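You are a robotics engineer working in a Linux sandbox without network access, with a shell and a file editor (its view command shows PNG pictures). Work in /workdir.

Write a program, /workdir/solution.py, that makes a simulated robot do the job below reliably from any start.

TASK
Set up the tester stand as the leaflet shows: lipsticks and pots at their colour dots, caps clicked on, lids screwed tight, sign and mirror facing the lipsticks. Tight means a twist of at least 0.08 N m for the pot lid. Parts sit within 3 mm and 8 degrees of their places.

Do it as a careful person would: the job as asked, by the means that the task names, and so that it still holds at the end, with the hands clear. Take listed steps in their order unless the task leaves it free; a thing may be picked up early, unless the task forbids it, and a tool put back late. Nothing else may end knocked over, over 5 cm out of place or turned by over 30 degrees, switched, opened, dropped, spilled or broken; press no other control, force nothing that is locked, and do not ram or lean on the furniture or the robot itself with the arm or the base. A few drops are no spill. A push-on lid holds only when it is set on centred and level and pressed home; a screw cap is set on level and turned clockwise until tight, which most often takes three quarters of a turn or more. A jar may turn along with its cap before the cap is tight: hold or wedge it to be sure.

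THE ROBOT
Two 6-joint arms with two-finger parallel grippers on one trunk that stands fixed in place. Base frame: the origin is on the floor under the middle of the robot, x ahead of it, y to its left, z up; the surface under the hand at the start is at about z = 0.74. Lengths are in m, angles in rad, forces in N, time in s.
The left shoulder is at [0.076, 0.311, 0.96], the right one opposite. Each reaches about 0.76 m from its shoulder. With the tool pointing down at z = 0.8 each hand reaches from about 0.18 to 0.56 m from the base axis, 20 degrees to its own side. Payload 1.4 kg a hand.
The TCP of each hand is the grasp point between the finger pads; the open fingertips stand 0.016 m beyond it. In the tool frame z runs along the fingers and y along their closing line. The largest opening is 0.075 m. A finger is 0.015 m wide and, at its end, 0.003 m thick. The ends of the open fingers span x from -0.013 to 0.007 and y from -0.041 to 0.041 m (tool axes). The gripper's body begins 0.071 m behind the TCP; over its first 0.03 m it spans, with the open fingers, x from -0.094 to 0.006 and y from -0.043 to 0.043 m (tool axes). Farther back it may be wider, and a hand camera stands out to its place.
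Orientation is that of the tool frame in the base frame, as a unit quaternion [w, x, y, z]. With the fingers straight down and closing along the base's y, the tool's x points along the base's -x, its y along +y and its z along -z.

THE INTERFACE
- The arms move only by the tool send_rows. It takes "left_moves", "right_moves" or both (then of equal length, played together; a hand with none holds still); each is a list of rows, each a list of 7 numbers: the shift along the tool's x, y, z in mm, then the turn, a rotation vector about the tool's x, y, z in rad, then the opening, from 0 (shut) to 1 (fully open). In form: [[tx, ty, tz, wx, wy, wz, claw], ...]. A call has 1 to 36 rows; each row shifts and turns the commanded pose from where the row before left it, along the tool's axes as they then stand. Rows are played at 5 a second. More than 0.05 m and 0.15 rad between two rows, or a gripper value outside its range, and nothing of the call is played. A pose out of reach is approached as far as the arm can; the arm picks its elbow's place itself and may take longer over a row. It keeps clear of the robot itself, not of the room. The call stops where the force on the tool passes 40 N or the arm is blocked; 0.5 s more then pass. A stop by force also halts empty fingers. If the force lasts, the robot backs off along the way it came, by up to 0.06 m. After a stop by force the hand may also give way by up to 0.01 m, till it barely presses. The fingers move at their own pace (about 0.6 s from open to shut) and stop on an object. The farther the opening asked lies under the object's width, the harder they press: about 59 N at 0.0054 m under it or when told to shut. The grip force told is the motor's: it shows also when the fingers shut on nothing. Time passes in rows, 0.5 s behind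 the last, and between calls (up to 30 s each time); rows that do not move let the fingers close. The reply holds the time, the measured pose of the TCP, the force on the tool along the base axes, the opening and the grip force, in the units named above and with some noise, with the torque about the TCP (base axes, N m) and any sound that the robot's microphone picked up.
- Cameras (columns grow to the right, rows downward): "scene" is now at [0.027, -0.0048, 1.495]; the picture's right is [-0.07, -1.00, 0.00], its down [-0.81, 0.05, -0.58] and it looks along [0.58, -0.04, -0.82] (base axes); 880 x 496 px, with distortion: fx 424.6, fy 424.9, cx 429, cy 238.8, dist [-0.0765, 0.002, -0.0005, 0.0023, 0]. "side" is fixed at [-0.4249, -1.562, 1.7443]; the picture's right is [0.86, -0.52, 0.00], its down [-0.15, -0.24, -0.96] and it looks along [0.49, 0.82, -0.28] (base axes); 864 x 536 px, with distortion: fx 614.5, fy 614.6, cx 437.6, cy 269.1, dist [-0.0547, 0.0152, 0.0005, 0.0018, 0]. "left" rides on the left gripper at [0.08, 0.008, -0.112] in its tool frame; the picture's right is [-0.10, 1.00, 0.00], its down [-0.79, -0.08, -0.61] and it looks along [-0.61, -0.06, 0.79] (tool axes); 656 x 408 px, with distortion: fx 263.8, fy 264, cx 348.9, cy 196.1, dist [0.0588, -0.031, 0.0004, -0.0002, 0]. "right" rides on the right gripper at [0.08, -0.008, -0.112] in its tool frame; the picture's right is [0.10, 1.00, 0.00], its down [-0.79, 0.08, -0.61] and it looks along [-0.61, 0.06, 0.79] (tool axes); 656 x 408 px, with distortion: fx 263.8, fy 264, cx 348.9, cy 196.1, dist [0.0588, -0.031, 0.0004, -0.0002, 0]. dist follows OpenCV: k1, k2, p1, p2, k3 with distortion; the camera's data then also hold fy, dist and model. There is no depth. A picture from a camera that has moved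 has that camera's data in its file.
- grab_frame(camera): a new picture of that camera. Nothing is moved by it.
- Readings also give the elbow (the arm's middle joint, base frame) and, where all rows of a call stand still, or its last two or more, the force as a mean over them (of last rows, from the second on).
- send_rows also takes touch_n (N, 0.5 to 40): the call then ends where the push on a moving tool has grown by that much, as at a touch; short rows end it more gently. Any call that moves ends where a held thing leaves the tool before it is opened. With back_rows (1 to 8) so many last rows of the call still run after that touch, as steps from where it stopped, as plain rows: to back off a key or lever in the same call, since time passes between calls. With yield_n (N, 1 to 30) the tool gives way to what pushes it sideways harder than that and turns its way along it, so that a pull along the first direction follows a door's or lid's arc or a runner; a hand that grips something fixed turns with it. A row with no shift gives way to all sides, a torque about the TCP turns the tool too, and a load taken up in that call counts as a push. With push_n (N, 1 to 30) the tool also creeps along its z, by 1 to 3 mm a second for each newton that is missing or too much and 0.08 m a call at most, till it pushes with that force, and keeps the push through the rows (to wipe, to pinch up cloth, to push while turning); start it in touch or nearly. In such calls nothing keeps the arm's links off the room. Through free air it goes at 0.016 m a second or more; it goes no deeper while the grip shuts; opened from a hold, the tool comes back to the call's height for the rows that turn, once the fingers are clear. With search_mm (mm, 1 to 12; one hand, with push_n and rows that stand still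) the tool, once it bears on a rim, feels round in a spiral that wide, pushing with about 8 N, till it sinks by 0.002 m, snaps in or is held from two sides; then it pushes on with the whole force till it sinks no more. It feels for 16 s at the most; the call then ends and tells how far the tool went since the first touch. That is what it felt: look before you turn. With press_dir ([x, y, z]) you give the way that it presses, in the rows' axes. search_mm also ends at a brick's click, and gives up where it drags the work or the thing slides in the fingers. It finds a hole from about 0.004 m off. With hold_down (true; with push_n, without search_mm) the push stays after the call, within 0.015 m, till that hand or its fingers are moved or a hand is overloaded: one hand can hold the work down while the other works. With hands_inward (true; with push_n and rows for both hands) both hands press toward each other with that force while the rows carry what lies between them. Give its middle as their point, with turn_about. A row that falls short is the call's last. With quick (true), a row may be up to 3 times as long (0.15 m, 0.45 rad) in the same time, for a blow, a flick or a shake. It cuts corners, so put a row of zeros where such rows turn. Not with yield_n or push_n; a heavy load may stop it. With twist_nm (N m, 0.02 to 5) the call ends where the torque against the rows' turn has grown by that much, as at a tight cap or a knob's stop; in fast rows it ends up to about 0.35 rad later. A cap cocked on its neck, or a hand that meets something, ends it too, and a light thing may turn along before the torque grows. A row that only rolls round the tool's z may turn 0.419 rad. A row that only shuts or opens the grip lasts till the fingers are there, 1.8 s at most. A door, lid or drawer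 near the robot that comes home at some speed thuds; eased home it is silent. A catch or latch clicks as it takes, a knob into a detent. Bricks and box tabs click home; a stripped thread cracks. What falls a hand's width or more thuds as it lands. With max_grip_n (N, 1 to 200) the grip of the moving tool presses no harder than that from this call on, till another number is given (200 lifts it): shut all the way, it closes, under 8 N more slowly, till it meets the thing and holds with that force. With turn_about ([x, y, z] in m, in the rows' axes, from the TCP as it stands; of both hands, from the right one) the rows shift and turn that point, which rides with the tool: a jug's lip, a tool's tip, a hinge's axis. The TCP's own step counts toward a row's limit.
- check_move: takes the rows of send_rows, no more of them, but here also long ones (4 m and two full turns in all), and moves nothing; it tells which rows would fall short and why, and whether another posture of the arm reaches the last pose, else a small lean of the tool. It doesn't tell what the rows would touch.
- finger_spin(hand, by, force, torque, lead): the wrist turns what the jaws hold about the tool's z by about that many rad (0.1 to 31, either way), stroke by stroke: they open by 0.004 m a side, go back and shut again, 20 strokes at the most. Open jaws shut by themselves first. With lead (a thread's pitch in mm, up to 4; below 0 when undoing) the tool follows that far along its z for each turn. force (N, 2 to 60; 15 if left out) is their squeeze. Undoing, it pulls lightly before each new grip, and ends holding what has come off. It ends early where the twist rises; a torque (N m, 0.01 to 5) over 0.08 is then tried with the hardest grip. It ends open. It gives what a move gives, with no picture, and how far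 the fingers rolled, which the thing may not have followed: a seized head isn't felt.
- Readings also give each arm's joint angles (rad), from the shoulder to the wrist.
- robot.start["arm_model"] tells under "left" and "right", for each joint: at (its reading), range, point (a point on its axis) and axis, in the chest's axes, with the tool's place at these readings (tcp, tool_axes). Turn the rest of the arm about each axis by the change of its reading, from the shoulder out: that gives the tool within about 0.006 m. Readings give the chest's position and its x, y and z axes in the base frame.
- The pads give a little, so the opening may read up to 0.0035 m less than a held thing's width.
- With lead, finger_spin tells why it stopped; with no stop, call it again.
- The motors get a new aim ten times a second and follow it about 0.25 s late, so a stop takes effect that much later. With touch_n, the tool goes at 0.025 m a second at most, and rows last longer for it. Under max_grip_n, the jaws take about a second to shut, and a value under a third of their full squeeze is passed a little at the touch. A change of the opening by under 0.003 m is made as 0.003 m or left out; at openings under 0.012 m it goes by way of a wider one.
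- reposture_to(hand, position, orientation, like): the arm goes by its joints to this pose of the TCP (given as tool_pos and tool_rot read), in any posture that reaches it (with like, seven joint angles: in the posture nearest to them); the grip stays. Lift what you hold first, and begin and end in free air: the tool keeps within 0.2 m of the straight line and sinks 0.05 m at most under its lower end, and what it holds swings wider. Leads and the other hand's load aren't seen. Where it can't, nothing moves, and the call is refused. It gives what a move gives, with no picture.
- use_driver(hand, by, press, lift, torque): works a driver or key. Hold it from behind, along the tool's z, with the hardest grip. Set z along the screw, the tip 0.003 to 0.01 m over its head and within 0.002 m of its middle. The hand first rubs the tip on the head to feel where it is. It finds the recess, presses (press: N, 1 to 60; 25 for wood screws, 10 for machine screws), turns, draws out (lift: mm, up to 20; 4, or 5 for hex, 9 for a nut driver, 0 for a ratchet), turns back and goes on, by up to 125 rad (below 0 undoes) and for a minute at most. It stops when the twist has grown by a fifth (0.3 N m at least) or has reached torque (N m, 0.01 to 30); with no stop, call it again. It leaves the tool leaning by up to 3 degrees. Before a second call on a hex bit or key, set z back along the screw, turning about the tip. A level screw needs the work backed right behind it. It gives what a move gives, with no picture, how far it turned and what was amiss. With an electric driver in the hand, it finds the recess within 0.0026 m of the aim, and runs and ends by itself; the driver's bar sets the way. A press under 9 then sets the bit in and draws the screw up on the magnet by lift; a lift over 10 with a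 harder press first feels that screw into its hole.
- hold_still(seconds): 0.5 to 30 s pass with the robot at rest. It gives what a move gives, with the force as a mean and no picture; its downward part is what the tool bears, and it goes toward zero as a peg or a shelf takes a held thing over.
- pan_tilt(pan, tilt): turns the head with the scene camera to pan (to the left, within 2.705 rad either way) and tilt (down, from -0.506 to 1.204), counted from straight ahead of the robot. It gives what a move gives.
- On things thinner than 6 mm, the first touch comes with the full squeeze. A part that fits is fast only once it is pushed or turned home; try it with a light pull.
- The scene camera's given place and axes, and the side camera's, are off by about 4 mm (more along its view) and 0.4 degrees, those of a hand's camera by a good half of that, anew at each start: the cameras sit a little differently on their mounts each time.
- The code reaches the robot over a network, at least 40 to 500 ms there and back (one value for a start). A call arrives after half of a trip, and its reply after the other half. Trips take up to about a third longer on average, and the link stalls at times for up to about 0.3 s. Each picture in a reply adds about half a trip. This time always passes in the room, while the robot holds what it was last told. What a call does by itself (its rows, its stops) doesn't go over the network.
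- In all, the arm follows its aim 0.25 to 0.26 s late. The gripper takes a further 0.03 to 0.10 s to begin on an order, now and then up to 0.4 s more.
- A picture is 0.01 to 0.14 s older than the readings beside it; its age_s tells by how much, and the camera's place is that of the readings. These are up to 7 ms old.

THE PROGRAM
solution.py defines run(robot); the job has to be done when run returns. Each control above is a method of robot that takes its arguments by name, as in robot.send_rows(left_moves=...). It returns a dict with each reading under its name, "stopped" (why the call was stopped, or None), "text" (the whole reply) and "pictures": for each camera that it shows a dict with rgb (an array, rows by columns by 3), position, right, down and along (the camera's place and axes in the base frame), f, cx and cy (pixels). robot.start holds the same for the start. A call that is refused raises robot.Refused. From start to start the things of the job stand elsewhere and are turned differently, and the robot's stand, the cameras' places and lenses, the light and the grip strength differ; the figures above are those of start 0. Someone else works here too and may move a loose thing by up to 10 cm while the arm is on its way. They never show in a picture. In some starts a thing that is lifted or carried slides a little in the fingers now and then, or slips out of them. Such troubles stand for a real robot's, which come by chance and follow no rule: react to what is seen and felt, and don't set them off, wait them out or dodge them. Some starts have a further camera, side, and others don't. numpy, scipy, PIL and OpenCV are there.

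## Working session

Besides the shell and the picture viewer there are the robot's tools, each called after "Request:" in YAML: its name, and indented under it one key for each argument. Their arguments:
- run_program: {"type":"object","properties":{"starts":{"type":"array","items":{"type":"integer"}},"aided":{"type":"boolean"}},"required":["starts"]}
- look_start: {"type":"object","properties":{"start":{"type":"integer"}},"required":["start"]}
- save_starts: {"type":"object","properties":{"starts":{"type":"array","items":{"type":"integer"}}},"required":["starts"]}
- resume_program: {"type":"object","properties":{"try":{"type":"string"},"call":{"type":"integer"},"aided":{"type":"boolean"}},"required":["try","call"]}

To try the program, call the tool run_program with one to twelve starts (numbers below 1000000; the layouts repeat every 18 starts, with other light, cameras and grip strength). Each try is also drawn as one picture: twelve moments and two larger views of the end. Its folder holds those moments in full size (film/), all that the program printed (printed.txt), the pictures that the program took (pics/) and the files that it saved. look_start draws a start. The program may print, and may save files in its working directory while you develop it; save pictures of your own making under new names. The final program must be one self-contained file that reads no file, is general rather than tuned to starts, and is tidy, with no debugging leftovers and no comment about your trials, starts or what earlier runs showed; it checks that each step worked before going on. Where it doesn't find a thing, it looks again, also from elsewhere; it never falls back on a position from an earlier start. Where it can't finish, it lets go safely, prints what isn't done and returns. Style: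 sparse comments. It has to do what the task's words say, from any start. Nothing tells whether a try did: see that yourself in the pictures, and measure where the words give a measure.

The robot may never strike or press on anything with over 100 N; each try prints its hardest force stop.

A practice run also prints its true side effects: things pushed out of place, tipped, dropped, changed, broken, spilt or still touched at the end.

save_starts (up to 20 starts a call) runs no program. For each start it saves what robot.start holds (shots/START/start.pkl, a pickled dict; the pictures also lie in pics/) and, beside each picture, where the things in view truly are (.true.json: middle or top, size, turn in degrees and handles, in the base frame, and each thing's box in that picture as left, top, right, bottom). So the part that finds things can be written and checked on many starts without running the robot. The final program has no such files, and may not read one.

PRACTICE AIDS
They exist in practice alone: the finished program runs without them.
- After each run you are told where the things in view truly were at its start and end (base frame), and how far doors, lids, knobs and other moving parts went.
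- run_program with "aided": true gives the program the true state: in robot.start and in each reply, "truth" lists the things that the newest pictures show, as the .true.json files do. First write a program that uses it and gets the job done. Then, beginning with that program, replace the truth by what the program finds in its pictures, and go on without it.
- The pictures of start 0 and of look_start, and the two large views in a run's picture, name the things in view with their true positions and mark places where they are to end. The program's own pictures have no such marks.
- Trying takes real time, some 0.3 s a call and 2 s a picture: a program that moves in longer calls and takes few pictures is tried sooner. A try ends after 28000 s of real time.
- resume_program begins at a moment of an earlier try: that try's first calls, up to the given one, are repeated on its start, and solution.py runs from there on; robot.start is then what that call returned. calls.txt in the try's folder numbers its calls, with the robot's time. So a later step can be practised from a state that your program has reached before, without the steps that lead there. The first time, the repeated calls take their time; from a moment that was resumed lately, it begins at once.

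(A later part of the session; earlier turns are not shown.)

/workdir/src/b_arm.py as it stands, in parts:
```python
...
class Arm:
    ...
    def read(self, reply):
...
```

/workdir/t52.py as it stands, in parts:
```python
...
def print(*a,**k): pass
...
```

```bash
cd /workdir && python - <<'E'
import glob,re
out=[]
for d in sorted(glob.glob('/workdir/runs/04[4578]_start*')):
    L=open(d+'/dbg.txt').read().split('\n')
    tot=None;last=''
    for i,l in enumerate(L):
        if l.startswith('===== lid'): tot=[];
        if l.strip().startswith('turned') and tot is not None: tot=[];t=re.sub(' +',' ',l.strip())[7:26]
        if l.strip().startswith('stroke') and tot is not None:
            a=l.split();tot.append(round(float(a[1]),2))
            if int(a[3])>=30: out.append((round(sum(tot),2),d[-7:],tot,t,re.sub(' +',' ',L[i-1].strip())))
out.sort()
print(len(out))
for o in out[:8]+out[-8:]: print(o)
E
```

```text
107
(5.9, 'start51', [3.75, 2.15], '[-0.9 0.7 -5.5] [ -', '2.15 31 0.21 [-1.2 -0.6 -5.8]')
(5.95, 'start40', [3.75, 2.2], '[-0.6 0.2 -5.4] [ 0', '2.2 45 0.45 [-0.8 -0.6 -4.8]')
(5.95, 'start54', [3.75, 2.2], '[-2. 1.4 -5.9] [ -7', '2.2 47 0.42 [-1.5 -0.1 -5.7]')
(5.95, 'start58', [3.75, 2.2], '[ 0.5 -0.3 -5.3] [ ', '2.2 41 0.35 [-0.5 -0. -4.6]')
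(5.95, 'start58', [3.75, 2.2], '[-0.7 0.6 -5. ] [ -', '2.2 51 0.54 [-0.4 0.1 -5.5]')
(5.95, 'start60', [3.75, 2.2], '[-2.1 1.6 -4.4] [ 4', '2.2 48 0.46 [-3.4 -1.3 -5.6]')
(5.95, 'start65', [3.75, 2.2], '[-2.1 1.2 -3. ] [ 2', '2.2 38 0.36 [-1.4 -0.1 -4.7]')
(6.0, 'start37', [3.75, 2.25], '[-0.7 1.3 -4.3] [ -', '2.25 61 0.57 [-2. -0.3 -5.2]')
(9.2, 'start71', [3.6, 3.75, 1.85], '[ 0.1 -0. -3.7] [ -', '1.85 31 0.34 [-1.5 -1.2 -4.4]')
(9.3, 'start42', [3.75, 3.65, 1.9], '[-0.1 0.3 -5.1] [ -', '1.9 50 0.47 [-2.5 -0.4 -4.8]')
(9.35, 'start61', [3.75, 3.75, 1.85], '[ 0.2 -0.3 -6.3] [ ', '1.85 47 0.43 [-0.7 0.3 -4.9]')
(9.45, 'start48', [3.75, 3.75, 1.95], '[-1.4 1.3 -3. ] [ -', '1.95 61 0.49 [-1.5 1.3 -5.1]')
(9.55, 'start41', [3.6, 3.75, 2.2], '[-0.7 -0. -4.1] [ -', '2.2 34 0.38 [-2. -0.9 -5.5]')
(9.6, 'start36', [3.75, 3.75, 2.1], '[-0.4 -0.4 -5. ] [ ', '2.1 40 0.35 [-4.4 -1.3 -6.7]')
(9.6, 'start59', [3.75, 3.6, 2.25], '[-0.3 1.1 -3.9] [ -', '2.25 40 0.4 [-2.4 0.2 -5.1]')
(9.6, 'start66', [3.75, 3.75, 2.1], '[-1.4 1.2 -4.7] [ -', '2.1 49 0.39 [-2.4 -0.4 -4. ]')
```

```bash
cd /workdir && cat src/a_base.py src/c_view.py src/d_stand.py
```

```text
"""Sets up the tester stand: pots and lids, swab cup, lipsticks and caps, mirror and sign."""
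import contextlib
import copy
import functools
import itertools

import cv2
import numpy as np
from scipy.optimize import least_squares
from scipy.spatial import ConvexHull
from scipy.spatial.transform import Rotation

cv2.setNumThreads(1)

MM = 0.001
TABLE = 0.74
EX, EY, EZ = np.eye(3)


class Setback(Exception):
    """A step did not work and can be tried again."""


# ---------------------------------------------------------------- geometry

def rot(vector):
    return cv2.Rodrigues(np.asarray(vector, float))[0]


def rotvec(R):
    return Rotation.from_matrix(R).as_rotvec()


def frame(p=(0, 0, 0), R=np.eye(3)):
    T = np.eye(4)
    T[:3, :3], T[:3, 3] = R, p
    return T


def twist(x):
    return frame(x[:3], rot(x[3:]))


def untwist(T):
    return np.r_[T[:3, 3], rotvec(T[:3, :3])]


def inv(T):
    return frame(-T[:3, 3] @ T[:3, :3], T[:3, :3].T)


def apply(T, points):
    return points @ T[:3, :3].T + T[:3, 3]


def shifted(T, by):
    return frame(T[:3, 3] + by, T[:3, :3])


def upright(x, y, z, yaw=0.0):
    return frame((x, y, z), rot(yaw * EZ))


def heading(v):
    return np.arctan2(v[1], v[0])


def wrap(angle, period=2 * np.pi):
    return (angle + period / 2) % period - period / 2


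def norm(v):
    return np.linalg.norm(v, axis=-1)


def unit(v):
    return v / np.maximum(norm(v), 1e-12)[..., None]


def pointing(azimuth, tilt, roll=0.0):
    """Tool axes with the fingers leaning from straight down toward the azimuth."""
    return rot(azimuth * EZ) @ rot((np.pi - tilt) * EY) @ rot(roll * EZ)


def gauss_newton(residual, x, steps):
    for _ in range(steps):
        r = residual(x)
        J = np.stack([(residual(x + 1e-6 * e) - r) / 1e-6 for e in np.eye(len(x))], 1)
        x = x - np.linalg.lstsq(J, r, rcond=None)[0]
    return x, J


# ---------------------------------------------------------------- pictures

# along the finger: z, x of its slanted back, its thickness
FINGER = np.array([[16, -4, 3], [3, -14, 4.5], [-12, -25, 7], [-34, -44, 14], [-47, -66, 18], [-56, -94, 21],
                   [-71, -94, 22]]) * MM
FINGER_FRONT = 6 * MM
WOOD = np.array([180, 160, 128])


def sample(image, uv):
    flat = uv.reshape(-1, uv.shape[-2], 2).astype(np.float32)
    values = cv2.remap(image, flat, None, cv2.INTER_LINEAR, borderMode=cv2.BORDER_REPLICATE)
    return values.reshape(uv.shape[:-1] + image.shape[2:])


def balanced(rgb):
    """The picture with its colours scaled so that the table top looks like WOOD."""
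    pixels = rgb[::4, ::4].reshape(-1, 3) + 1.0
    green, blue = pixels[:, 1] / pixels[:, 0], pixels[:, 2] / pixels[:, 0]
    wood = pixels[(np.abs(green - 0.84) < 0.1) & (np.abs(blue - 0.6) < 0.13) & (pixels[:, 0] > 60)]
    if len(wood) < 200:
        return rgb
    bright = wood[wood[:, 0] >= np.median(wood[:, 0])]
    return np.clip(rgb * (WOOD / np.median(bright, 0)).astype(np.float32) + 0.5, 0, 255).astype(np.uint8)


class View:
    """A picture with the pose T of its camera (x right, y down, z ahead)."""

    def __init__(self, picture):
        axes = np.array([picture["right"], picture["down"], picture["along"]]).T
        self.T = frame(picture["position"], rot(rotvec(axes)))
        self.f = np.array([picture["f"], picture.get("fy", picture["f"])])
        self.c = np.array([picture["cx"], picture["cy"]])
        self.dist = picture.get("dist", [0] * 5)
        self.rgb = balanced(picture["rgb"])
        self.free = np.zeros(self.rgb.shape[:2], np.uint8)
        self.free[3:-3, 3:-3] = 1

    def project(self, points):
        Q = (points - self.T[:3, 3]) @ self.T[:3, :3]
        depth = np.maximum(Q[..., 2], 0.01)
        x, y = Q[..., 0] / depth, Q[..., 1] / depth
        k1, k2, p1, p2 = self.dist[:4]
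        r = np.minimum(x * x + y * y, 2.6)
        gain = 1 + k1 * r + k2 * r * r + 2 * (p1 * y + p2 * x)
        return np.stack([x * gain + p2 * r, y * gain + p1 * r], -1) * self.f + self.c

    def sees(self, points):
        return sample(self.free, self.project(points)) > 0

    def hide(self, points, margin=3):
        hull = cv2.convexHull(np.clip(self.project(points), -3000, 3000).astype(np.int32))
        cv2.fillConvexPoly(self.free, hull, 0)
        cv2.polylines(self.free, [hull], True, 0, 2 * margin)

    def copy(self):
        view = copy.copy(self)
        view.free = self.free.copy()
        return view

    def hide_fingers(self):
        for side in (-1, 1):
            for pair in zip(FINGER, FINGER[1:]):
                self.hide(apply(self.tool, np.array([[x, side * (self.width / 2 + y), z] for z, back, thick in pair
                                                     for x in (FINGER_FRONT, back) for y in (0, thick)])), 5)
        body = itertools.product((-0.094, 0.008), (-0.05, 0.05), (-0.06, -0.1))
        self.hide(apply(self.tool, np.array(list(body))))


@functools.lru_cache(6)
def smoothed(view):
    return cv2.GaussianBlur(view.rgb.astype(np.float32), (0, 0), 0.6)


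def straight_edge(a, b, bright, count):
    """Rows of point, tangent and the way to the brighter side."""
    a, b = np.array(a) * MM, np.array(b) * MM
    along = np.linspace(0.1, 0.9, count) if count < 8 else np.linspace(0.04, 0.96, count)
    return np.c_[a + along[:, None] * (b - a), np.tile(np.r_[unit(b - a), bright], (count, 1))]


def round_edge(centre, radius, bright, count):
    a = (np.arange(count) + 0.5) * 2 * np.pi / count
    out = np.c_[np.cos(a), np.sin(a), 0 * a]
    return np.c_[(out * radius + centre) * MM, np.cross(EZ, out), out * bright]


def box_edge(x0, x1, y0, y1, z, bright, nx, ny):
    return np.vstack([straight_edge((x0, y0, z), (x1, y0, z), -bright * EY, nx),
                      straight_edge((x0, y1, z), (x1, y1, z), bright * EY, nx),
                      straight_edge((x0, y0, z), (x0, y1, z), -bright * EX, ny),
                      straight_edge((x1, y0, z), (x1, y1, z), bright * EX, ny)])


def behind_boxes(points, eye, boxes):
    d = eye - points
    d = np.where(np.abs(d) < 1e-9, 1e-9, d)[:, None]
    t0, t1 = (boxes[:, 0] + 2e-4 - points[:, None]) / d, (boxes[:, 1] - 2e-4 - points[:, None]) / d
    enter, leave = np.minimum(t0, t1).max(2), np.maximum(t0, t1).min(2)
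    return ((enter < leave) & (leave > 0) & (enter < 1)).any(1)


def image_edges(view, edges, T):
    uv = view.project(apply(T, edges[:, :3]))
    tangent = unit(view.project(apply(T, edges[:, :3] + 1e-4 * edges[:, 3:6])) - uv)
    normal = tangent[:, ::-1] * (1, -1)
    bright = view.project(apply(T, edges[:, :3] + 1e-4 * edges[:, 6:9])) - uv
    return uv, normal * np.sign((bright * normal).sum(1))[:, None]


def nearest_peak(strength, offsets, reach):
    """For each profile of edge strengths, the offset and height of the peak that is strong and near."""
    inner = strength[:, 1:-1]
    peaks = (inner >= strength[:, 2:]) & (inner >= strength[:, :-2])
    merit = np.where(peaks, np.sqrt(np.maximum(inner, 0)) * np.exp(-0.5 * (offsets[1:-1] / reach) ** 2), 0)
    i, rows = merit.argmax(1) + 1, np.arange(len(merit))
    a, b, c = strength[rows, i - 1], strength[rows, i], strength[rows, i + 1]
    fraction = 0.5 * (a - c) / np.minimum(a - 2 * b + c, -1e-6)
    return offsets[i] + fraction * (offsets[1] - offsets[0]), np.where(merit.max(1) > 0, b, 0)


def edge_misses(view, edges, T, reach):
    """For each edge, how far off it lies in the picture, how strong it is, and how it moves with T."""
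    uv, normal = image_edges(view, edges, T)
    offsets = np.arange(-reach - 1, reach + 1.01, 0.5)
    line = uv[:, None] + offsets[:, None] * normal[:, None]
    profile = sample(smoothed(view), line)
    rise = profile[:, 2:] - profile[:, :-2]
    strength = rise.mean(2)
    if edges.shape[1] > 9:
        paints, gap = edges[:, 9:].astype(int), 1.3 * normal[:, None]
        inside, outside = (likeness(paints, sample(view.rgb, line[:, 1:-1] + way)) for way in (gap, -gap))
        strength = (norm(rise) / 1.7 - 1.5) * np.clip(0.25 + inside - outside, 0, 1)
    miss, height = nearest_peak(strength, offsets[1:-1], reach)
    return np.c_[miss, height, np.stack([((view.project(apply(T @ twist(1e-5 * e), edges[:, :3])) - uv) * normal).sum(1)
                                         for e in np.eye(6)], 1) / 1e-5]


def firmness(sigma):
    return np.diag(np.asarray(sigma) ** -2.0)


def fit_edges(sights, T, prior, stiffness, reaches):
    """Fits a pose to pairs of view and edges; returns it, its information matrix and the share of edges found."""
    for reach in reaches:
        rows = np.vstack([edge_misses(view, edges, T, reach) for view, edges in sights])
        miss, height, J = rows[:, 0], rows[:, 1], rows[:, 2:]
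        away, step = untwist(inv(prior) @ T), np.zeros(6)
        for _ in range(5):
            weight = np.clip((height - 1.5) / 10, 0, 1) / (1 + (4 * (miss - J @ step) / reach) ** 2) ** 2
            H = J.T @ (J * weight[:, None])
            step = np.linalg.solve(H + stiffness, J.T @ (weight * miss) - stiffness @ away)
        T = T @ twist(step)
    return T, H, np.mean((np.abs(miss) < 0.7) & (height > 2.5))


def slide_edges(view, edges, poses, reach):
    """Of the poses, the one whose edges match best after a shift in the picture; and that shift."""
    smooth = cv2.GaussianBlur(np.log(smoothed(view).mean(2) + 20), (0, 0), 1.3)
    gradient = np.dstack([cv2.Sobel(smooth, cv2.CV_32F, 1, 0), cv2.Sobel(smooth, cv2.CV_32F, 0, 1)])
    gradient *= (view.free / (norm(gradient) + 0.25))[..., None]
    gx, gy = np.pad(gradient.transpose(2, 0, 1), ((0, 0), (reach, reach), (reach, reach)))
    size, best = 2 * reach + 1, (-np.inf,)
    for T in poses:
        uv, normal = image_edges(view, edges, T)
        inside = (uv > 0).all(1) & (uv < np.array(view.free.shape[::-1]) - 1).all(1)
        score = np.zeros((size, size), np.float32)
        for (u, v), (a, b) in zip(uv[inside].round().astype(int), normal[inside].tolist()):
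            score += a * gx[v:v + size, u:u + size] + b * gy[v:v + size, u:u + size]
        if score.max() > best[0]:
            best = score.max(), T, np.array(np.unravel_index(score.argmax(), score.shape))[::-1] - reach
    return best[1:]


# ---------------------------------------------------------------- the stand, in mm of its own frame

HOLES, HOLE_Y, STEP_TOP = (-100, -50, 0, 50, 100), -46, 26.4
POCKETS, RING, POCKET_Y, DECK, POCKET_TOP = (-98, -34, 30), 98, 10, 20, 34
RAILS, SLOT_Y, RAIL_TOP = ((-128.1, 32.2), (41, 131)), 63.4, 40


def stand_model():
    edges = [box_edge(-135, 135, -68.1, -24.2, STEP_TOP, -1, 30, 8),
             round_edge((RING, POCKET_Y, POCKET_TOP), 17.4, 1, 24),
             round_edge((RING, POCKET_Y, POCKET_TOP), 21.4, -1, 24)]
    boxes = [((-135, -68.1, 0), (135, -24.2, STEP_TOP)), ((-140, -75, 0), (140, 75, 6)),
             ((-135, -24, 0), (135, 55, DECK))]
    for x in HOLES:
        edges += [round_edge((x, HOLE_Y, STEP_TOP), 10, 1, 20), round_edge((x, -61.9, STEP_TOP), 4.7, 1, 10)]
    for x in POCKETS:
        edges.append(round_edge((x, POCKET_Y, DECK + 0.3), 4.6, 1, 10))
        for half, bright in ((18.8, 1), (23.1, -1)):
            edges.append(box_edge(x - half, x + half, POCKET_Y - half, POCKET_Y + half, POCKET_TOP, bright, 7, 7))
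        for u, v in ((-21, 0), (21, 0), (0, -21), (0, 21)):
            a, b = (2.1, 23.1) if u else (23.1, 2.1)
            boxes.append(((x + u - a, POCKET_Y + v - b, 0), (x + u + a, POCKET_Y + v + b, POCKET_TOP)))
    for x0, x1 in RAILS:
        count = int((x1 - x0) / 8)
        edges += [box_edge(x0, x1, 55.5, 72.9, RAIL_TOP, -1, count, 4),
                  box_edge(x0 + 4.1, x1 - 4.1, 60.9, 65.8, RAIL_TOP, 1, count, 2)]
        boxes.append(((x0, 55.5, 0), (x1, 72.9, RAIL_TOP)))
    return np.vstack(edges), np.array(boxes) * MM


STAND_EDGES, STAND_BOXES = stand_model()
STAND_OUTLINE = np.array([((-140, -75, 0), (140, 75, 7)), ((-135, -68, 0), (135, 55, STEP_TOP)),
                          ((-121, -13, 0), (120, 33, POCKET_TOP)), ((-128, 55, 0), (131, 73, RAIL_TOP))]) * MM


def fit_fingers(view):
    """The tool's pose as its fingers show it, with the information matrix and the share of edges that match."""
    inner = np.array([[4, 0, 16], [-4.9, 0, 16], [-12.2, 0, 8], [-18.7, 0, 0], [-24.9, 0, -10], [-32.5, 0, -22]])
    outer = np.array([[6, 2.9, 15], [6.6, 4.3, 5], [7.1, 5.6, -5], [7.6, 7.3, -15], [8.1, 11, -25]])
    tip = np.array([[6, 0.5, 16], [6, 1.3, 16]])
    edges = []
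    for side in (-1, 1):
        for line, bright in ((inner, -side * EY), (outer, side * EY), (tip, EZ)):
            line = (line + (view.width / MM / 2 + 0.4) * EY) * (1, side, 1)
            edges += [straight_edge(a, b, bright, 4) for a, b in zip(line, line[1:])]
    edges = np.vstack(edges)
    view.free[:] = 1
    T, shift = slide_edges(view, edges, [shifted(view.tool, view.T[:3, 2] * d) for d in np.arange(-9, 10, 3) * MM], 20)
    T = shifted(T, view.T[:3, :2] @ (shift / view.f * 0.145))
    return fit_edges([(view, edges)], T, view.tool, firmness([0.004] * 3 + [0.006] * 3), (4, 3, 2, 1.5, 1.5))


def stand_edges_in(view, T):
    points = STAND_EDGES[:, :3]
    return STAND_EDGES[view.sees(apply(T, points)) & ~behind_boxes(points, apply(inv(T), view.T[:3, 3]), STAND_BOXES)]


def fit_stand(view, prior, sigma, slide=0):
    """The stand's pose near the prior, its information matrix, and the share of its edges that match."""
    T, reaches = prior, (3, 2, 1.5, 1.5)
    if slide:
        along, eye = view.T[:3, 2], view.T[:3, 3]
        turns = np.radians(np.arange(-2, 2.1, 2) if slide < 25 else np.arange(-8, 8.1, 2))
        poses = [frame(eye + along * depth, rot(along * turn)) @ frame(-eye) @ prior
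                 for turn in turns for depth in ((0,) if slide < 25 else (-0.012, 0, 0.012))]
        edges = STAND_EDGES[~behind_boxes(STAND_EDGES[:, :3], apply(inv(T), eye), STAND_BOXES)]
        T, shift = slide_edges(view, edges[::2], poses, slide)
        points = apply(T, edges[::25, :3])
        goal = view.project(points) + shift
        swing = gauss_newton(lambda w: (view.project((points - eye) @ rot(w).T + eye) - goal).ravel(), np.zeros(3), 2)[0]
        T, reaches = frame(eye, rot(swing)) @ frame(-eye) @ T, (6, 5, 4, 3) + reaches
    edges = stand_edges_in(view, T)
    if len(edges) < 40:
        return prior, np.zeros((6, 6)), 0.0
    return fit_edges([(view, edges)], T, prior, firmness(sigma), reaches)


def flattened(T):
    return upright(T[0, 3], T[1, 3], TABLE, heading(T[:3, 0]))


class Floor:
    """A grid over the table on which pictures are laid flat."""

    def __init__(self, cell, x=(0.16, 0.82), y=(-0.66, 0.58)):
        self.cell = cell
        self.xy = np.dstack(np.meshgrid(np.arange(*x, cell), np.arange(*y, cell), indexing="ij"))

    def pixels(self, view, z):
        return view.project(np.dstack([self.xy, np.full(self.xy.shape[:2], z)]))

    def best(self, image, shape, radius, yaws, allowed):
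        """Score, x, y and yaw of the best match for each yaw; shape gives the template from its own x and y."""
        grid = np.arange(-int(radius / self.cell), int(radius / self.cell) + 1) * self.cell
        x, y = np.meshgrid(grid, grid, indexing="ij")
        for yaw in yaws:
            kernel = shape(np.cos(yaw) * x + np.sin(yaw) * y, np.cos(yaw) * y - np.sin(yaw) * x)
            score = cv2.filter2D(image, -1, np.float32(kernel)) * allowed
            at = np.unravel_index(score.argmax(), score.shape)
            yield score[at], *self.xy[at], yaw


def framed(half_x, half_y, rim):
    """Template of a rectangle against its surroundings."""
    def shape(x, y):
        out = np.maximum(np.abs(x) - half_x, np.abs(y) - half_y)
        inside, outside = out < 0, (out > 0) & (out < rim)
        return inside / inside.sum() - outside / outside.sum()
    return shape


def find_stand(view, former):
    """The stand's pose, where the table is whitest or else at its former pose."""
    floor = Floor(4 * MM)
    red, _, blue = cv2.split(sample(view.rgb.astype(np.float32), floor.pixels(view, TABLE + 0.025)))
    white = np.clip((blue / (red + 1) - 0.78) / 0.12, 0, 1) * np.clip((blue - 108) / 20, 0, 1)
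    yaws, allowed = np.radians(np.arange(0, 180, 3)), (floor.xy[..., 0] < 0.68) & (np.abs(floor.xy[..., 1]) < 0.42)
    guesses = sorted(floor.best(white, framed(0.136, 0.072, 0.014), 0.18, yaws, allowed))
    for guess in [upright(x, y, TABLE, yaw) for _, x, y, yaw in guesses[:-13:-3]] + former:
        fits = [fit_stand(view, guess @ upright(0, 0, 0, turn), (0.03, 0.03, 0.005, 0.007, 0.007, 0.2), 8) for turn in (0, np.pi)]
        T, _, share = max(fits, key=lambda fit: fit[2])
        if share > 0.5:
            return T
    return None


def calibrate(arm, sightings, stands):
    """Fits the arm's model to sightings of the stand, and of the fingers (those without a stand)."""
    n, trust = len(arm.x), np.ones(len(sightings))

    def residual(y):
        arm.tune(y[:n])
        slack = y[n:].reshape(-1, 3)
        rows = [(arm.x - CALIBRATION_MEAN) / CALIBRATION_SIGMA, (slack / (0.0015, 0.0015, 0.004)).ravel()]
        for weight, (k, q, drag, seen, root) in zip(trust, sightings):
            target = inv(arm.mount)
            if k is not None:
                target = target @ inv(arm.model(q, drag)) @ stands[k] @ upright(*slack[k, :2], 0, slack[k, 2])
            rows.append(weight * root @ untwist(inv(seen) @ target))
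        return np.concatenate(rows)

    y = np.r_[arm.x, np.zeros(3 * len(stands))]
    for step in range(5):
        y = gauss_newton(residual, y, 1)[0]
        misfit = norm(residual(y)[len(y):].reshape(-1, 6)) / trust
        if step:
            if misfit.max() < 7:
                break
            trust = 1 / (1 + (misfit / 7) ** 4) ** 0.5
    return misfit


def sighting(k, view, T, H, noise):
    covariance = np.linalg.inv(H / 0.25 + np.eye(6)) + np.diag(np.square(noise))
    return k, view.q, view.drag, inv(view.T) @ T, np.linalg.cholesky(np.linalg.inv(covariance)).T
```

```bash
cd /workdir && sed -n 1,39p src/b_arm.py; cat src/e_parts.py src/f_space.py src/j_stand.py; sed -n 1,147p src/e_search.py; sed -n 166,190p src/e_search.py
```

```text
# ---------------------------------------------------------------- arms

UPPER, FORE, ELBOW = 0.264, np.hypot(0.245, 0.06), np.arctan2(0.06, 0.245)
WRIST_TO_TCP = frame((0.1663, 0, -0.044), rot(np.pi / 2 * EY))
Q_LOW = np.array([-2.2, -1.48, 0.56, -1.49, 0.09, -2.0])
Q_HIGH = np.array([2.2, 2.0, 2.98, 1.49, 3.05, 2.0])
Q_MIDDLE = np.array([0.3, 0.65, 1.4, 0.9, 1.57, 0])
LAG = np.array([[-5.5, -26, -20, -17, -14, -14], [5.5, 20, 12, 17, 14, 14]]) * 1e-3
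STIFFNESS = np.array([90, 90, 90, 10, 10, 10])
BACKLASH = np.array([3.5, 1.1, 0.3, 0.6, 1.9, 1.3]) * 1e-3
# joint offsets, joint gains, shift of the tool, lean of the shoulder, shift and turn of the camera
CALIBRATION_MEAN = np.array([0, 10, -10, 8, 0, 0, 0, 6, -1, -7, -1, 3, 2, 0, 0, 2, -15, 0, 0, 0, -2, 2, 1]) * 1e-3
CALIBRATION_SIGMA = np.array([12, 10, 18, 48, 32, 36, 4, 6, 5, 4, 5, 3, 6, 6, 2, 7, 7, 2, 3, 3, 4, 4, 4]) * 1e-3
OPEN = 0.075
FAST, SLOW, CREEP = 0.036, 0.012, 0.004


def forward(side, q):
    T = frame((0.06, -0.3 * side, 0.96), rot(side * q[0] * EZ)) @ frame(0.02 * EX, rot(q[1] * EY))
    T = T @ frame(UPPER * EZ, rot((q[2] - np.pi / 2) * EY)) @ frame((0.245, 0, 0.06), rot(q[3] * EY))
    return T @ frame(0.074 * EX, rot(side * (np.pi / 2 - q[4]) * EZ) @ rot(side * q[5] * EX)) @ WRIST_TO_TCP


def backward(side, T):
    wrist = T @ inv(WRIST_TO_TCP)
    w = wrist[:3, 3] - (0.06, -0.3 * side, 0.96)
    azimuth = heading(w)
    R = rot(-azimuth * EZ) @ wrist[:3, :3]
    pitch, yaw = np.arctan2(-R[2, 0], R[0, 0]), np.arcsin(np.clip(R[1, 0], -1, 1))
    roll = np.arctan2(-R[1, 2], R[1, 1])
    x, z = np.hypot(w[0], w[1]) - 0.02 - 0.074 * np.cos(pitch), w[2] + 0.074 * np.sin(pitch)
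    d = np.hypot(x, z)
    if not 0.08 < d < UPPER + FORE:
        return None
    shoulder = np.arctan2(x, z) - np.arccos((UPPER ** 2 + d * d - FORE ** 2) / (2 * UPPER * d))
    elbow = np.pi + ELBOW - np.arccos((UPPER ** 2 + FORE ** 2 - d * d) / (2 * UPPER * FORE))
    return np.array([side * azimuth, shoulder, elbow, pitch - shoulder - elbow + np.pi / 2,
                     np.pi / 2 - side * yaw, side * roll])

# ---------------------------------------------------------------- colours and shapes

PAINTS = {
    "red": [(150, 25, 35), (85, 24, 22)], "orange": [(200, 102, 45), (145, 75, 38)],
    "pink": [(195, 110, 150), (130, 68, 80)], "purple": [(82, 36, 98), (46, 24, 46)],
    "brown": [(100, 54, 34), (66, 42, 30)], "green": [(85, 122, 88)], "yellow": [(165, 145, 68)],
    "blue": [(75, 108, 148)], "gold": [(130, 90, 30), (75, 58, 25)],
    "copper": [(112, 70, 58), (70, 48, 46), (175, 125, 115), (42, 28, 26), (88, 54, 31), (138, 86, 58)],
    "swab": [(125, 120, 115), (200, 198, 195), (80, 75, 68)],
    "white": [(215, 218, 220)], "mat": [(80, 87, 94)], "wood": [(175, 155, 124)], "card": [(112, 98, 72)],
    "black": [(22, 22, 22), (44, 40, 35)], "rose": [(135, 95, 110)], "clear": [], "frost": [], "open": []}
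PAINT = {name: i for i, name in enumerate(PAINTS)}


def paint_table():
    """For each paint and each colour of 32 x 32 x 32, how likely the colour shows that paint."""
    def features(rgb):
        r, g, b = np.log(np.asarray(rgb) + 12.0)
        return (r - b) / 2 ** 0.5 + 1j * (r + b - 2 * g) / 6 ** 0.5, (r + g + b) / 3

    chroma, light = features(np.indices((32, 32, 32)).reshape(3, -1) * 8 + 3.5)
    table = np.zeros((len(PAINTS), len(light)), np.float32)
    for row, tones in zip(table, PAINTS.values()):
        for tone, level in map(features, tones):
            off = (chroma - tone) * np.exp(-1j * np.angle(tone))
            along, across = 0.05 + 0.2 * abs(tone), 0.035 + 0.07 * abs(tone)
            far = (off.real / along) ** 2 + (off.imag / across) ** 2 + ((light - level) / 0.4) ** 2
            row += np.exp(-far / 2) / (along * across) ** 0.5
    weight = np.where(np.arange(len(table)) < PAINT["white"], 0.2, 1)[:, None]
    weight[PAINT["swab"]] = 0.01
    return np.float32(table / (table * (1 - weight) + (table * weight).sum(0) + 0.3))


PAINT_TABLE = paint_table()


def likeness(paint, rgb):
    coarse = (rgb >> 3).astype(np.int32)
    return PAINT_TABLE[paint, coarse[..., 0] << 10 | coarse[..., 1] << 5 | coarse[..., 2]]


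def tone(rgb):
    """Lightness and warmth of colours."""
    red, green, blue = np.moveaxis(rgb + np.float32(5), -1, 0)
    return np.log(green), (red - blue) / (red + blue)


def sheen(inside, outside):
    """How much one tone looks like the other seen through clear plastic: greyer on wood, lighter elsewhere."""
    (light, warm), (light_out, warm_out) = inside, outside
    greyer = np.clip((warm_out - warm) / 0.06, -1, 1) * (light > light_out - 0.3)
    lighter = np.clip((light - light_out) / 0.14, -1, 1) * (warm < np.maximum(warm_out, 0) + 0.03)
    return np.where(warm_out > 0.1, greyer, lighter)


def seen_mean(values, free):
    return (values * free).sum(1) / (free.sum(1) + 2)


CIRCLE = np.array([(np.cos(a), np.sin(a)) for a in np.arange(48) * np.pi / 24])


def oblong(x, y):
    return np.array([(x, y), (-x, y), (-x, -y), (x, -y)], float)


class Shape:
    """Bodies that are each an outline swept along a profile of (scale, z in mm, paint from there on)."""

    def __init__(self, *bodies):
        self.bodies, seams, spots = [], [], []
        for outline, profile in bodies:
            scale, z = np.array([row[:2] for row in profile], float).T
            paints = [PAINT[row[2]] for row in profile[:-1]]
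            self.bodies.append((outline, scale * MM, z * MM + np.arange(len(z)) * 1e-9))
            corner = np.dstack([outline * scale[:, None, None], np.tile(z[:, None], len(outline))]) * MM
            onward = np.roll(corner, -1, 1)
            middle = (corner[1:] + corner[:-1] + onward[1:] + onward[:-1]) / 4
            normal = unit(np.cross(onward[1:] - corner[:-1], corner[1:] - onward[:-1]))
            flat = len(outline) == 4
            for i, j in np.ndindex(middle.shape[:2]):
                lines = [(corner[i, j], corner[i + 1, j], (i, j - 1))]
                if i and (flat or j % 3 == 0):
                    lines.append((corner[i, j], onward[i, j], (i - 1, j)))
                for a, b, other in lines:
                    sharp = normal[i, j] @ normal[other] < 0.8 or paints[i] != paints[other[0]]
                    faces = [np.r_[unit(middle[f] - (a + b) / 2), normal[f], paints[f[0]]] for f in ((i, j), other)]
                    count = int(min(norm(b - a) / (3.5 * MM) + 1, 14))
                    seams += [np.r_[a + (b - a) * (k + 0.5) / count, unit(b - a), sharp, *faces] for k in range(count)]
                if norm(corner[i + 1, j] - corner[i, j]) > 2.5 * MM and (flat or j % 4 == 0):
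                    for s, t in itertools.product((0.2, 0.5, 0.8) if flat else (0.5,), (0.3, 0.7)):
                        low, high = corner[i:i + 2, j] * (1 - s) + onward[i:i + 2, j] * s
                        spots.append(np.r_[low + (high - low) * t, normal[i, j], paints[i]])
        self.seams, self.spots = np.array(seams), np.array(spots)
        self.size = np.abs(self.seams[:, :3]).max(0) * (2, 2, 1)
        self.middle = self.size * EZ / 2
        self.round = all(len(outline) > 4 for outline, _ in bodies)
        self.hull = self.seams[ConvexHull(self.seams[:, :3]).vertices, :3]

    @functools.cache
    def sunk(self, depth):
        """The shape as it shows with its foot hidden this deep."""
        shape = copy.copy(self)
        shape.seams, shape.spots = self.seams[self.seams[:, 2] > depth], self.spots[self.spots[:, 2] > depth]
        return shape

    def shaded(self, points, eye):
        """Whether the shape itself lies between the points and the eye."""
        path = points[:, None] + unit(eye - points)[:, None] * (1.6 ** np.arange(9) * MM)[:, None]
        inside = False
        for outline, scale, z in self.bodies:
            out = norm(path[..., :2]) if len(outline) > 4 else (np.abs(path[..., :2]) / outline[0]).max(-1)
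            inside |= (out < 0.97 * np.interp(path[..., 2], z, scale, 0, 0)).any(1)
        return inside

    def outline(self, eye):
        """The edges that show from the eye, and the paint inside each (-1 for a mere crease)."""
        s = self.seams
        first, second = (np.einsum("ij,ij->i", eye - s[:, :3], s[:, k:k + 3]) > 0 for k in (10, 17))
        keep = (first ^ second) | (first & second & (s[:, 6] > 0))
        s, first, second = s[keep], first[keep], second[keep]
        inside = np.where(first[:, None], s[:, 7:14], s[:, 14:21])
        paint = np.where(first & second & (s[:, 13] == s[:, 20]), -1, inside[:, 6])
        inward = inside[:, :3] - 0.3 * inside[:, 3:6] * (first ^ second)[:, None]
        keep = ~self.shaded(s[:, :3], eye)
        return np.c_[s[:, :6], inward][keep], paint[keep].astype(int)

    @functools.cache
    def template(self, direction, distance):
        eye = self.middle + unit(np.array(direction, float)) * 1.3 ** distance
        edges, inner = self.outline(eye)
        painted = (inner >= 0) & (inner != PAINT["open"])
        edges, inner = edges[painted], inner[painted]
        spots = self.spots[(unit(eye - self.spots[:, :3]) * self.spots[:, 3:6]).sum(1) > 0.4]
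        spots = spots[~self.shaded(spots[:, :3], eye) & (spots[:, 6] < PAINT["clear"])]
        spots, few = spots[::len(spots) // 24 + 1], slice(None, None, len(edges) // 56 + 1)
        return edges[few], inner[few], spots[:, :3], spots[:, 6].astype(int)

    def match(self, view, R, centres, blur):
        """For the shape's middle at each of the centres: how well the view agrees, and the share of it in sight."""
        eye = (view.T[:3, 3] - centres.mean(0)) @ R
        if self.round:
            R, eye = R @ rot(heading(eye) * EZ), np.array([np.hypot(eye[0], eye[1]), 0, eye[2]])
        edges, inner, spots, paints = self.template(tuple(np.round(unit(eye) * 16)), round(np.log(norm(eye)) / 0.262))
        feet = centres - R @ self.middle
        gap = image_edges(view, edges, frame(feet.mean(0), R))[1] * (1.1 + blur * view.f[0] / norm(eye))
        uv = view.project(np.vstack([edges[:, :3], spots]) @ R.T + feet[:, None])
        uv, on = uv[:, :len(edges)], uv[:, len(edges):]
        free = sample(view.free, uv)
        score = seen_mean(self.rim(view, inner, uv, gap), free)
        if len(spots):
            score = 0.6 * score + 0.4 * seen_mean(likeness(paints, sample(view.rgb, on)), sample(view.free, on))
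        return score, free.mean(1)

    def rim(self, view, paints, uv, gap):
        inside, outside = sample(view.rgb, uv + gap), sample(view.rgb, uv - gap)
        contrast = np.minimum(norm(inside - np.float32(outside)) / 140, 0.35)
        return 0.65 * (likeness(paints, inside) - likeness(paints, outside)) + contrast

    def score(self, views, R, centres, blur=0.0):
        scores, shares = np.array([self.match(view, R, centres, blur) for view in views]).transpose(1, 0, 2)
        return (scores * shares).sum(0) / (shares.sum(0) + 0.1)

    def height(self, R):
        """How high the middle is when the shape rests on a level surface."""
        return ((self.middle - self.hull) @ R[2]).max()


class Clear(Shape):
    """A clear tube with a frosted top and a gold ring that shows through it."""

    def outline(self, eye):
        edges, paints = super().outline(eye)
        ring = round_edge((0, 0, 1.2), 9.3, 1, 16)
        keep = (paints != PAINT["open"]) | (edges[:, 2] < 1 * MM)
        return np.vstack([edges[keep], ring]), np.r_[paints[keep], [PAINT["gold"]] * len(ring)]

    def rim(self, view, paints, uv, gap):
        tones = [tone(sample(view.rgb, uv + k * gap)) for k in (-2, -0.7, 0, 0.7, 2)]
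        warm = np.array([warmth for _, warmth in tones])
        ring = np.clip((warm[1:4].max(0) - (warm[0] + warm[4]) / 2) / 0.06 - 0.3, -0.3, 1)
        return np.where(paints == PAINT["gold"], ring, sheen(tone(sample(view.rgb, uv + gap)), tone(sample(view.rgb, uv - gap))))


class Plate(Shape):
    """A plate with a coloured border whose lower edge is hidden in a slot."""

    def __init__(self, width, paint):
        super().__init__(slab(width, 4, 100, paint))
        self.spots = self.spots[:0]

    def outline(self, eye):
        edges, paints = super().outline(eye)
        keep = (edges[:, 2] > 1 * MM) | (np.abs(edges[:, 4]) > 0.9)
        return edges[keep], paints[keep]


def slab(x, y, z, paint):
    return oblong(x / 2, y / 2), [(0, 0, paint), (1, 0, paint), (1, z, paint), (0, z)]


def lipstick(shade):
    return Shape((CIRCLE, [(0, 0, shade), (7.8, 0, shade), (9.3, 1.5, shade), (9.3, 26.6, "gold"), (9.4, 29, shade),
                           (9.3, 30, "open"), (7.4, 30, "gold"), (7.4, 48, "open"), (5.7, 48, shade), (5.7, 60, shade),
                           (4.85, 64.5, shade), (2, 68, shade), (0, 68)]))


def pot(shade):
    return Shape(slab(35.6, 35.6, 27, shade), (CIRCLE, [(14.8, 27, shade), (13.6, 34.6, shade), (12.4, 35.6, "white"), (0, 35.6)]))


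LID = Shape((CIRCLE, [(0, 0, "gold"), (17.4, 0, "gold"), (17.3, 12, "gold"), (15.8, 13.4, "gold"), (0, 13.4)]))
CUP = Shape((CIRCLE, [(0, 0, "copper"), (16.5, 0, "copper"), (16.5, 50, "copper"), (11, 50, "open"),
                      (12, 62, "swab"), (13, 67, "swab"), (0, 69)]))
CAP = Clear((CIRCLE, [(0, 0, "open"), (10, 0, "open"), (10, 2.4, "clear"), (10, 43, "frost"), (0, 43)]))
SIGN, MIRROR = Plate(150, "rose"), Plate(80, "black")
MAT, BIN = Shape(slab(220, 250, 6, "mat")), Shape(slab(210, 280, 90, "card"))
LEAFLET, STAND = Shape(slab(420, 4, 300, "white")), Shape(slab(280, 150, 32, "white"))


# ---------------------------------------------------------------- free space

def solid(T, size, cylinder=False):
    """An obstacle that stands on the origin of T."""
    return inv(T @ frame(size[2] / 2 * EZ)), np.array(size) / 2, cylinder


def block(low, high, T=np.eye(4)):
    low, high = np.array(low), np.array(high)
    return solid(T @ frame(np.r_[(low + high)[:2] / 2, low[2]]), high - low)


def distances(points, obstacle):
    back, half, cylinder = obstacle
    p = np.abs(apply(back, points))
    if cylinder:
        p = np.stack([np.hypot(p[..., 0], p[..., 1]), 0 * p[..., 0], p[..., 2]], -1)
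    return norm(np.maximum(p - half, 0)) + np.minimum((p - half).max(-1), 0)


def close_to(points, obstacles, reach):
    low, high = points.min(0), points.max(0)
    middle, radius = (low + high) / 2, norm(high - low) / 2 + reach
    return [(back, half, cylinder) for back, half, cylinder in obstacles
            if (np.abs(back[:3, :3] @ middle + back[:3, 3]) < half + radius).all()]


def clearance(points, obstacles, enough=0.03):
    return min([enough] + [distances(points, obstacle).min() for obstacle in close_to(points, obstacles, enough)])


@functools.lru_cache(32)
def hand_points(opening):
    """Points on the surface of the fingers, the gripper's body and the camera, in the tool frame."""
    points = []
    for z in np.array([16, 10, 3, -4, -12, -20, -28, -37, -47, -56]) * MM:
        back, thick = (np.interp(-z, -FINGER[:, 0], FINGER[:, i]) for i in (1, 2))
        for x in np.linspace(back, FINGER_FRONT, int((FINGER_FRONT - back) / 0.011) + 2):
            points += [(x, side * (opening / 2 + y), z) for side in (-1, 1) for y in (0, thick)]
    points += itertools.product(np.linspace(-0.094, 0.006, 8), np.linspace(-0.046, 0.046, 8), (-0.06,))
    points += itertools.product(np.linspace(-0.096, 0.008, 6), (-0.05, 0, 0.05), (-0.075, -0.095))
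    points += itertools.product((-0.096, -0.07, -0.015), (-0.025, 0, 0.025), (-0.115, -0.15))
    points += itertools.product((0.07, 0.087, 0.104), (-0.02, 0, 0.02), (-0.104, -0.136))
    points += [(x, 0, -0.118) for x in (0.01, 0.03, 0.05)]
    return np.array(points)


# the wrist's motors, which do not roll with the tool
WRIST_POINTS = np.array(list(itertools.product((-0.135, -0.1, -0.044, -0.015), (-0.028, 0.028), (-0.138, -0.195))))
ROBOT_PLATE = block((-0.2, -0.44, 0.83), (0.17, 0.44, 0.9))


def screened(points, eye, obstacles):
    """For each point, whether an obstacle stands between it and the eye."""
    rays = points[:, None] + (eye - points)[:, None] * np.linspace(0.02, 0.95, 28)[:, None]
    return np.any([np.zeros(len(points))] + [(distances(rays, obstacle) < 0).any(1) for obstacle in close_to(rays.reshape(-1, 3), obstacles, 0)], 0)


# ---------------------------------------------------------------- bringing the stand near

STAND_RIM = box_edge(-140, 140, -75, 75, 16, 1, 24, 12)[:, :3]


def work_place(table):
    """Where both arms reach every seat from above: near the robot, with the lipsticks in front."""
    obstacles = table.in_the_way()
    places = [upright(x, y, TABLE, -np.pi / 2) for x in (0.333, 0.32) for y in np.arange(-0.07, 0.015, 0.01)]
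    return min(places, key=lambda T: norm(T[:2, 3] - (0.333, -0.04)) - 4 * clearance(apply(T, STAND_RIM), obstacles, 0.018))


def stand_grips():
    """Cost, tool pose in the stand's frame, opening and width of the grips across the pockets' walls."""
    for tilt in np.radians((0, 10, 20, 30)):
        ways = [(0, -2, 0, azimuth, 0.046, 0.0264) for azimuth in (np.pi / 2, -np.pi / 2)]
        ways += [(0.3, x, 0, azimuth, 0.062, 0.0462) for azimuth in (0, np.pi) for x in POCKETS[1:]]
        for cost, x, y, azimuth, opening, width in ways:
            R = pointing(azimuth, tilt)
            yield cost + tilt, frame(np.array([x, POCKET_Y + y, DECK + 4]) * MM - R[:, 2] * 0.015, R), opening, width


def stand_paths(start, goal):
    """Cost and poses of ways that draw the stand to a free place, turn it there wholly or in part, and go on."""
    here, there = (np.r_[T[:2, 3], heading(T[:3, 0])] for T in (start, goal))
    turn = wrap(there[2] - here[2])
    turns = {turn, turn - np.sign(turn) * 2 * np.pi if abs(turn) > 2.6 else turn}
    pivots = [here[:2], there[:2], *itertools.product((0.36, 0.335, 0.31), here[1] + np.arange(-2, 3) * 0.03)]
    for turn, share, pivot in itertools.product(turns, (1, 0.75, 0.5) if abs(turn) > 0.6 else (1,), pivots):
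        yaw = here[2] + share * turn
        corners = np.array([here, (*pivot, here[2]), (*pivot, yaw), (*(there[:2] if share == 1 else pivot), yaw)])
        length = np.r_[0, np.cumsum(norm(np.diff(corners, axis=0) * (1, 1, 0.13)) + 1e-6)]
        at = np.linspace(0, length[-1], int(length[-1] / 0.03) + 2)
        x, y, yaws = (np.interp(at, length, values) for values in corners.T)
        yield (2 * (1 - share) * abs(turn) + length[-1] + 6 * norm(corners[-1, :2] - there[:2]),
               [upright(*p, TABLE, yaw) for *p, yaw in zip(x, y, yaws)])


def plan_shift(table, arm, goal):
    obstacles = table.in_the_way()
    paths = [(cost + sum(500 * (0.028 - clearance(apply(T, STAND_RIM), obstacles, 0.028)) ** 2 for T in path[1:]), path)
             for cost, path in stand_paths(table.stand, goal)]
    best = None
    for cost, path in sorted(paths, key=lambda pair: pair[0]):
        for awkward, grip, opening, width in stand_grips():
            if best and best[0] <= cost + awkward:
                continue
            if all(arm.joints(shifted(T @ grip, z * EZ)) is not None for T in path for z in (0, 0.03)):
                gap = min(clearance(apply(T @ grip, hand_points(opening)), obstacles, 0.02) for T in path[::2])
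                if gap > 0.006 and (not best or cost + awkward + 50 * (0.02 - gap) < best[0]):
                    best = cost + awkward + 50 * (0.02 - gap), arm, path, grip, opening, width
    return best


# ---------------------------------------------------------------- finding things

RESTING, LEANING, PERCHED = range(3)


def lattice(reach, step, dimensions=2):
    line = np.arange(-round(reach / step), round(reach / step) + 1) * step
    return np.array([p + (0,) * (3 - dimensions) for p in itertools.product(line, repeat=dimensions)])


def posed(shape, centre, R):
    return frame(centre - R @ shape.middle, R)


def find_fixture(view, shape, around, reach, lean=0.0, turns=(0,)):
    """Pose of a large thing that stands on the table, about square to the robot."""
    centre, yaw = np.r_[around[:2], 0], -np.pi / 2
    for step, turns in ((0.008, turns), (0.004, (-0.02, 0, 0.02)), (0.002, (-0.01, 0, 0.01)), (0.001, (0,))):
        options = []
        for turn in turns:
            R = rot((yaw + turn) * EZ) @ rot(-lean * EX)
            centres = lattice(reach, step) + (*centre[:2], TABLE + shape.height(R))
            scores = shape.score([view], R, centres, step / 2)
            options.append((scores.max(), centres[scores.argmax()], yaw + turn, R))
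        _, centre, yaw, R = max(options, key=lambda option: option[0])
        reach = 2 * step
    return posed(shape, centre, R)


def find_mats(view):
    floor = Floor(6 * MM)
    image = likeness(PAINT["mat"], sample(view.rgb, floor.pixels(view, TABLE)))
    yaws = np.radians(range(-36, 37, 6))
    guesses = [max(floor.best(image, framed(0.125, 0.11, 0.02), 0.2, yaws, floor.xy[..., 1] * side < -0.08)) for side in (-1, 1)]
    return [find_fixture(view, MAT, (x, y), 0.016, turns=yaw + np.arange(-3, 4) * 0.04) for _, x, y, yaw in guesses]


def level(mats, points):
    """Height of the table or the mat under the points."""
    on = [(np.abs(apply(inv(mat), points)[..., :2]) < MAT.size[:2] / 2 + 2 * MM).all(-1) for mat in mats]
    return TABLE + MAT.size[2] * np.any(on, 0)


def clue_map(views, floor, paint, height):
    """Where, at this height over the table, the views agree on the paint."""
    total, count = 0.3 * np.log(0.08), 0.3
    for view in views:
        uv = floor.pixels(view, TABLE + height)
        rgb, free = sample(view.rgb, uv), np.float32(sample(view.free, uv))
        image = likeness(PAINT[paint], rgb)
        if paint == "clear":
            share = cv2.GaussianBlur(free, (0, 0), 4) + 0.001
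            around = [cv2.GaussianBlur(channel * free, (0, 0), 4) / share for channel in tone(rgb)]
            image = np.maximum(sheen(tone(rgb), around), 0)
        weight = cv2.GaussianBlur(free, (0, 0), 1.3) / (1 + (norm(floor.xy - view.T[:2, 3]) / (view.T[2, 3] - TABLE)) ** 4)
        total, count = total + weight * np.log(cv2.GaussianBlur(image * free, (0, 0), 1.3) + 0.08), count + weight
    return np.exp(total / count) - 0.08


def likely_spots(views, clue, obstacles, count, perched):
    """The likeliest places of a thing of one paint, at one of some heights, with a second paint close by."""
    (paint, heights, partner), floor = clue, Floor(4 * MM, x=(0.16, 0.8))
    heights = np.arange(0.01, 0.075, 0.012) if perched else heights
    score = np.array([clue_map(views, floor, paint, height) for height in heights])
    if partner:
        close = np.max([clue_map(views, floor, partner, height) for height in (0.02, *heights[2:])], 0)
        score *= cv2.dilate(close, np.ones((11, 11))) + 0.02
    points = np.dstack([floor.xy, np.full(score.shape[1:], TABLE + 0.018)])
    for obstacle in obstacles:
        score *= distances(points, obstacle) > 0.003
    for _ in range(count):
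        k, i, j = np.unravel_index(score.argmax(), score.shape)
        yield np.r_[floor.xy[i, j], TABLE + heights[k]]
        score[:, norm(floor.xy - floor.xy[i, j]) < 0.022] = 0


def best_views(views, point, count):
    around = point + lattice(0.02, 0.02)
    merit = [view.sees(around).mean() ** 2 * view.f[0] / (norm(point - view.T[:3, 3]) + 0.15)
             * ((point - view.T[:3, 3]) @ view.T[:3, 2] > 0.05) for view in views]
    return [views[i] for i in np.argsort(merit)[::-1][:count] if merit[i] > 0]


def attitude(bearing, tilt, spin=0.0):
    return rot(bearing * EZ) @ rot(tilt * EY) @ rot(spin * EZ)


def levelled(shape, R):
    """The attitude nearest to R in which the shape stands or lies flat."""
    ways = [R[:, 2], unit(EZ - R[2, 2] * R[:, 2])] if shape.round else R.T
    way = max((sign * way for way in ways for sign in (1, -1)), key=lambda way: way[2])
    return rot(unit(np.cross(way, EZ)) * np.arccos(min(way[2], 1))) @ R


def climb(shape, views, mats, centre, R, step, freedom):
    """Improves the place and the attitude of a thing; its score pays a toll for its freedom."""
    def best(R, reach):
        centres = centre + lattice(reach, step, 2 + (freedom == PERCHED))
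        centres[:, 2] = np.maximum(centres[:, 2] * (freedom == PERCHED), level(mats, centre) + shape.height(R))
        scores = shape.score(views, R, centres, step / 2)
        return scores.max(), centres[scores.argmax()], R

    score, centre, R = best(R, 2 * step)
    turns = (not shape.round or abs(R[2, 2]) < 0.9999, freedom > RESTING, freedom == PERCHED, freedom == PERCHED and not shape.round)
    for k, sign in itertools.product(np.flatnonzero(turns), (-1, 1)):
        across = unit(np.cross(EZ, R[:, 2]) + 1e-6 * EY)
        axis = (EZ, across, np.cross(across, R[:, 2]), R[:, 2])[k]
        for _ in range(4):
            option = best(rot(sign * axis * step * 50) @ R, step)
            if option[0] < score + 0.002:
                break
            score, centre, R = option
    return score - 0.04 * freedom - 0.06 * (freedom == PERCHED and R[2, 2] < -0.5 and not shape.round), centre, R, freedom


def search(shape, views, mats, centre, tilts, perched=False):
    """The score and the pose of the shape near the centre: on the table with one of the tilts, or perched in any way."""
    views, options = best_views(views, centre, 5), []
    if not views:
        return 0.0, None
    for tilt in range(0, 181, 30) if perched else tilts:
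        spins = [0] if shape.round else range(0, 90, 15) if tilt % 180 == 0 else (0, 30, 60) if perched else [0]
        for bearing, spin in itertools.product(range(0, 360, 30) if tilt % 180 else [0], spins):
            R = attitude(*np.radians((bearing, tilt, spin)))
            centres = centre + (lattice(0.015, 0.005, 3) if perched else lattice(0.02, 0.004 if tilt % 180 else 0.003))
            centres[:, 2] = np.maximum(centres[:, 2] * perched, level(mats, centres) + shape.height(R))
            scores = shape.score(views[:3], R, centres, 0.002)
            options.append((scores.max(), centres[scores.argmax()], R, PERCHED if perched else LEANING if tilt % 90 else RESTING))
    ranked = sorted(options[1:], key=lambda option: -option[0])
    options = [climb(shape, views, mats, centre, R, 0.002, freedom) for _, centre, R, freedom in options[:1] + ranked[:3 + 3 * perched]]
    _, centre, R, freedom = max(options, key=lambda option: option[0])
    score, centre, R, _ = climb(shape, views, mats, centre, R, 0.001, freedom)
    detail = min(max(view.f[0] / norm(centre - view.T[:3, 3]) for view in views) / 850, 1)
    return score * detail ** (1 if isinstance(shape, Clear) else 0.5), posed(shape, centre, R)


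def find_plate(shape, views, around, reach):
    centre, yaw = apply(around, shape.middle), heading(around[:3, 0])
    views = best_views(views, centre, 4)
    for step, turn in ((0.003, 0.06), (0.001, 0.02)):
        centres = centre + lattice(reach, step)
        scores = np.array([shape.score(views, rot((yaw + k * turn) * EZ), centres, step / 3) for k in (-1, 0, 1)])
        k, i = np.unravel_index(scores.argmax(), scores.shape)
        centre, yaw, reach = centres[i], yaw + (k - 1) * turn, step
    return scores.max(), posed(shape, centre, rot(yaw * EZ))


def fit_shape(shape, view, prior, axes, shift, turn, slope=(0, 0)):
    """The pose near the prior that the view shows, and its score. Shift and turn tell how freely the shape may
    move along and about the axes; as it moves, it rises by the slope."""
    shifts = np.array(list(itertools.product(*(np.arange(-8, 8.1) * MM if s > 0.0015 else [0] for s in shift)))) @ axes.T
    shifts[:, 2] += shifts[:, :2] @ slope
    freest, centre, options = np.argmax(turn), apply(prior, shape.middle), []
    for angle in np.arange(-3, 4) * 0.05 if turn[freest] > 0.02 else [0]:
        R = rot(axes[:, freest] * angle) @ prior[:3, :3]
        scores = shape.score([view], R, centre + shifts) - 5 * norm(shifts) - 0.3 * abs(angle)
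        options.append((scores.max(), posed(shape, centre + shifts[scores.argmax()], R)))
    T = max(options, key=lambda option: option[0])[1]
    if isinstance(shape, Clear):
        return T, shape.score([view], T[:3, :3], apply(T, shape.middle[None]))[0]
    edges, paints = shape.outline(apply(inv(T), view.T[:3, 3]))
    edges = np.c_[edges, paints][view.sees(apply(T, edges[:, :3])) & (paints >= 0)]
    if len(edges) < 10:
        return prior, 0.0
    edges[:, :3] -= shape.middle
    ways = np.kron(np.eye(2), prior[:3, :3].T @ axes)
    stiffness = ways @ firmness(np.r_[shift, turn]) @ ways.T + np.diag([0] * 5 + [1e8 * shape.round])
    middle = frame(shape.middle)
    T = fit_edges([(view, edges)], T @ middle, prior @ middle, stiffness, (2.5, 2, 1.5, 1.5))[0] @ inv(middle)
    return T, shape.score([view], T[:3, :3], apply(T, shape.middle[None]), 0.0005)[0]
```

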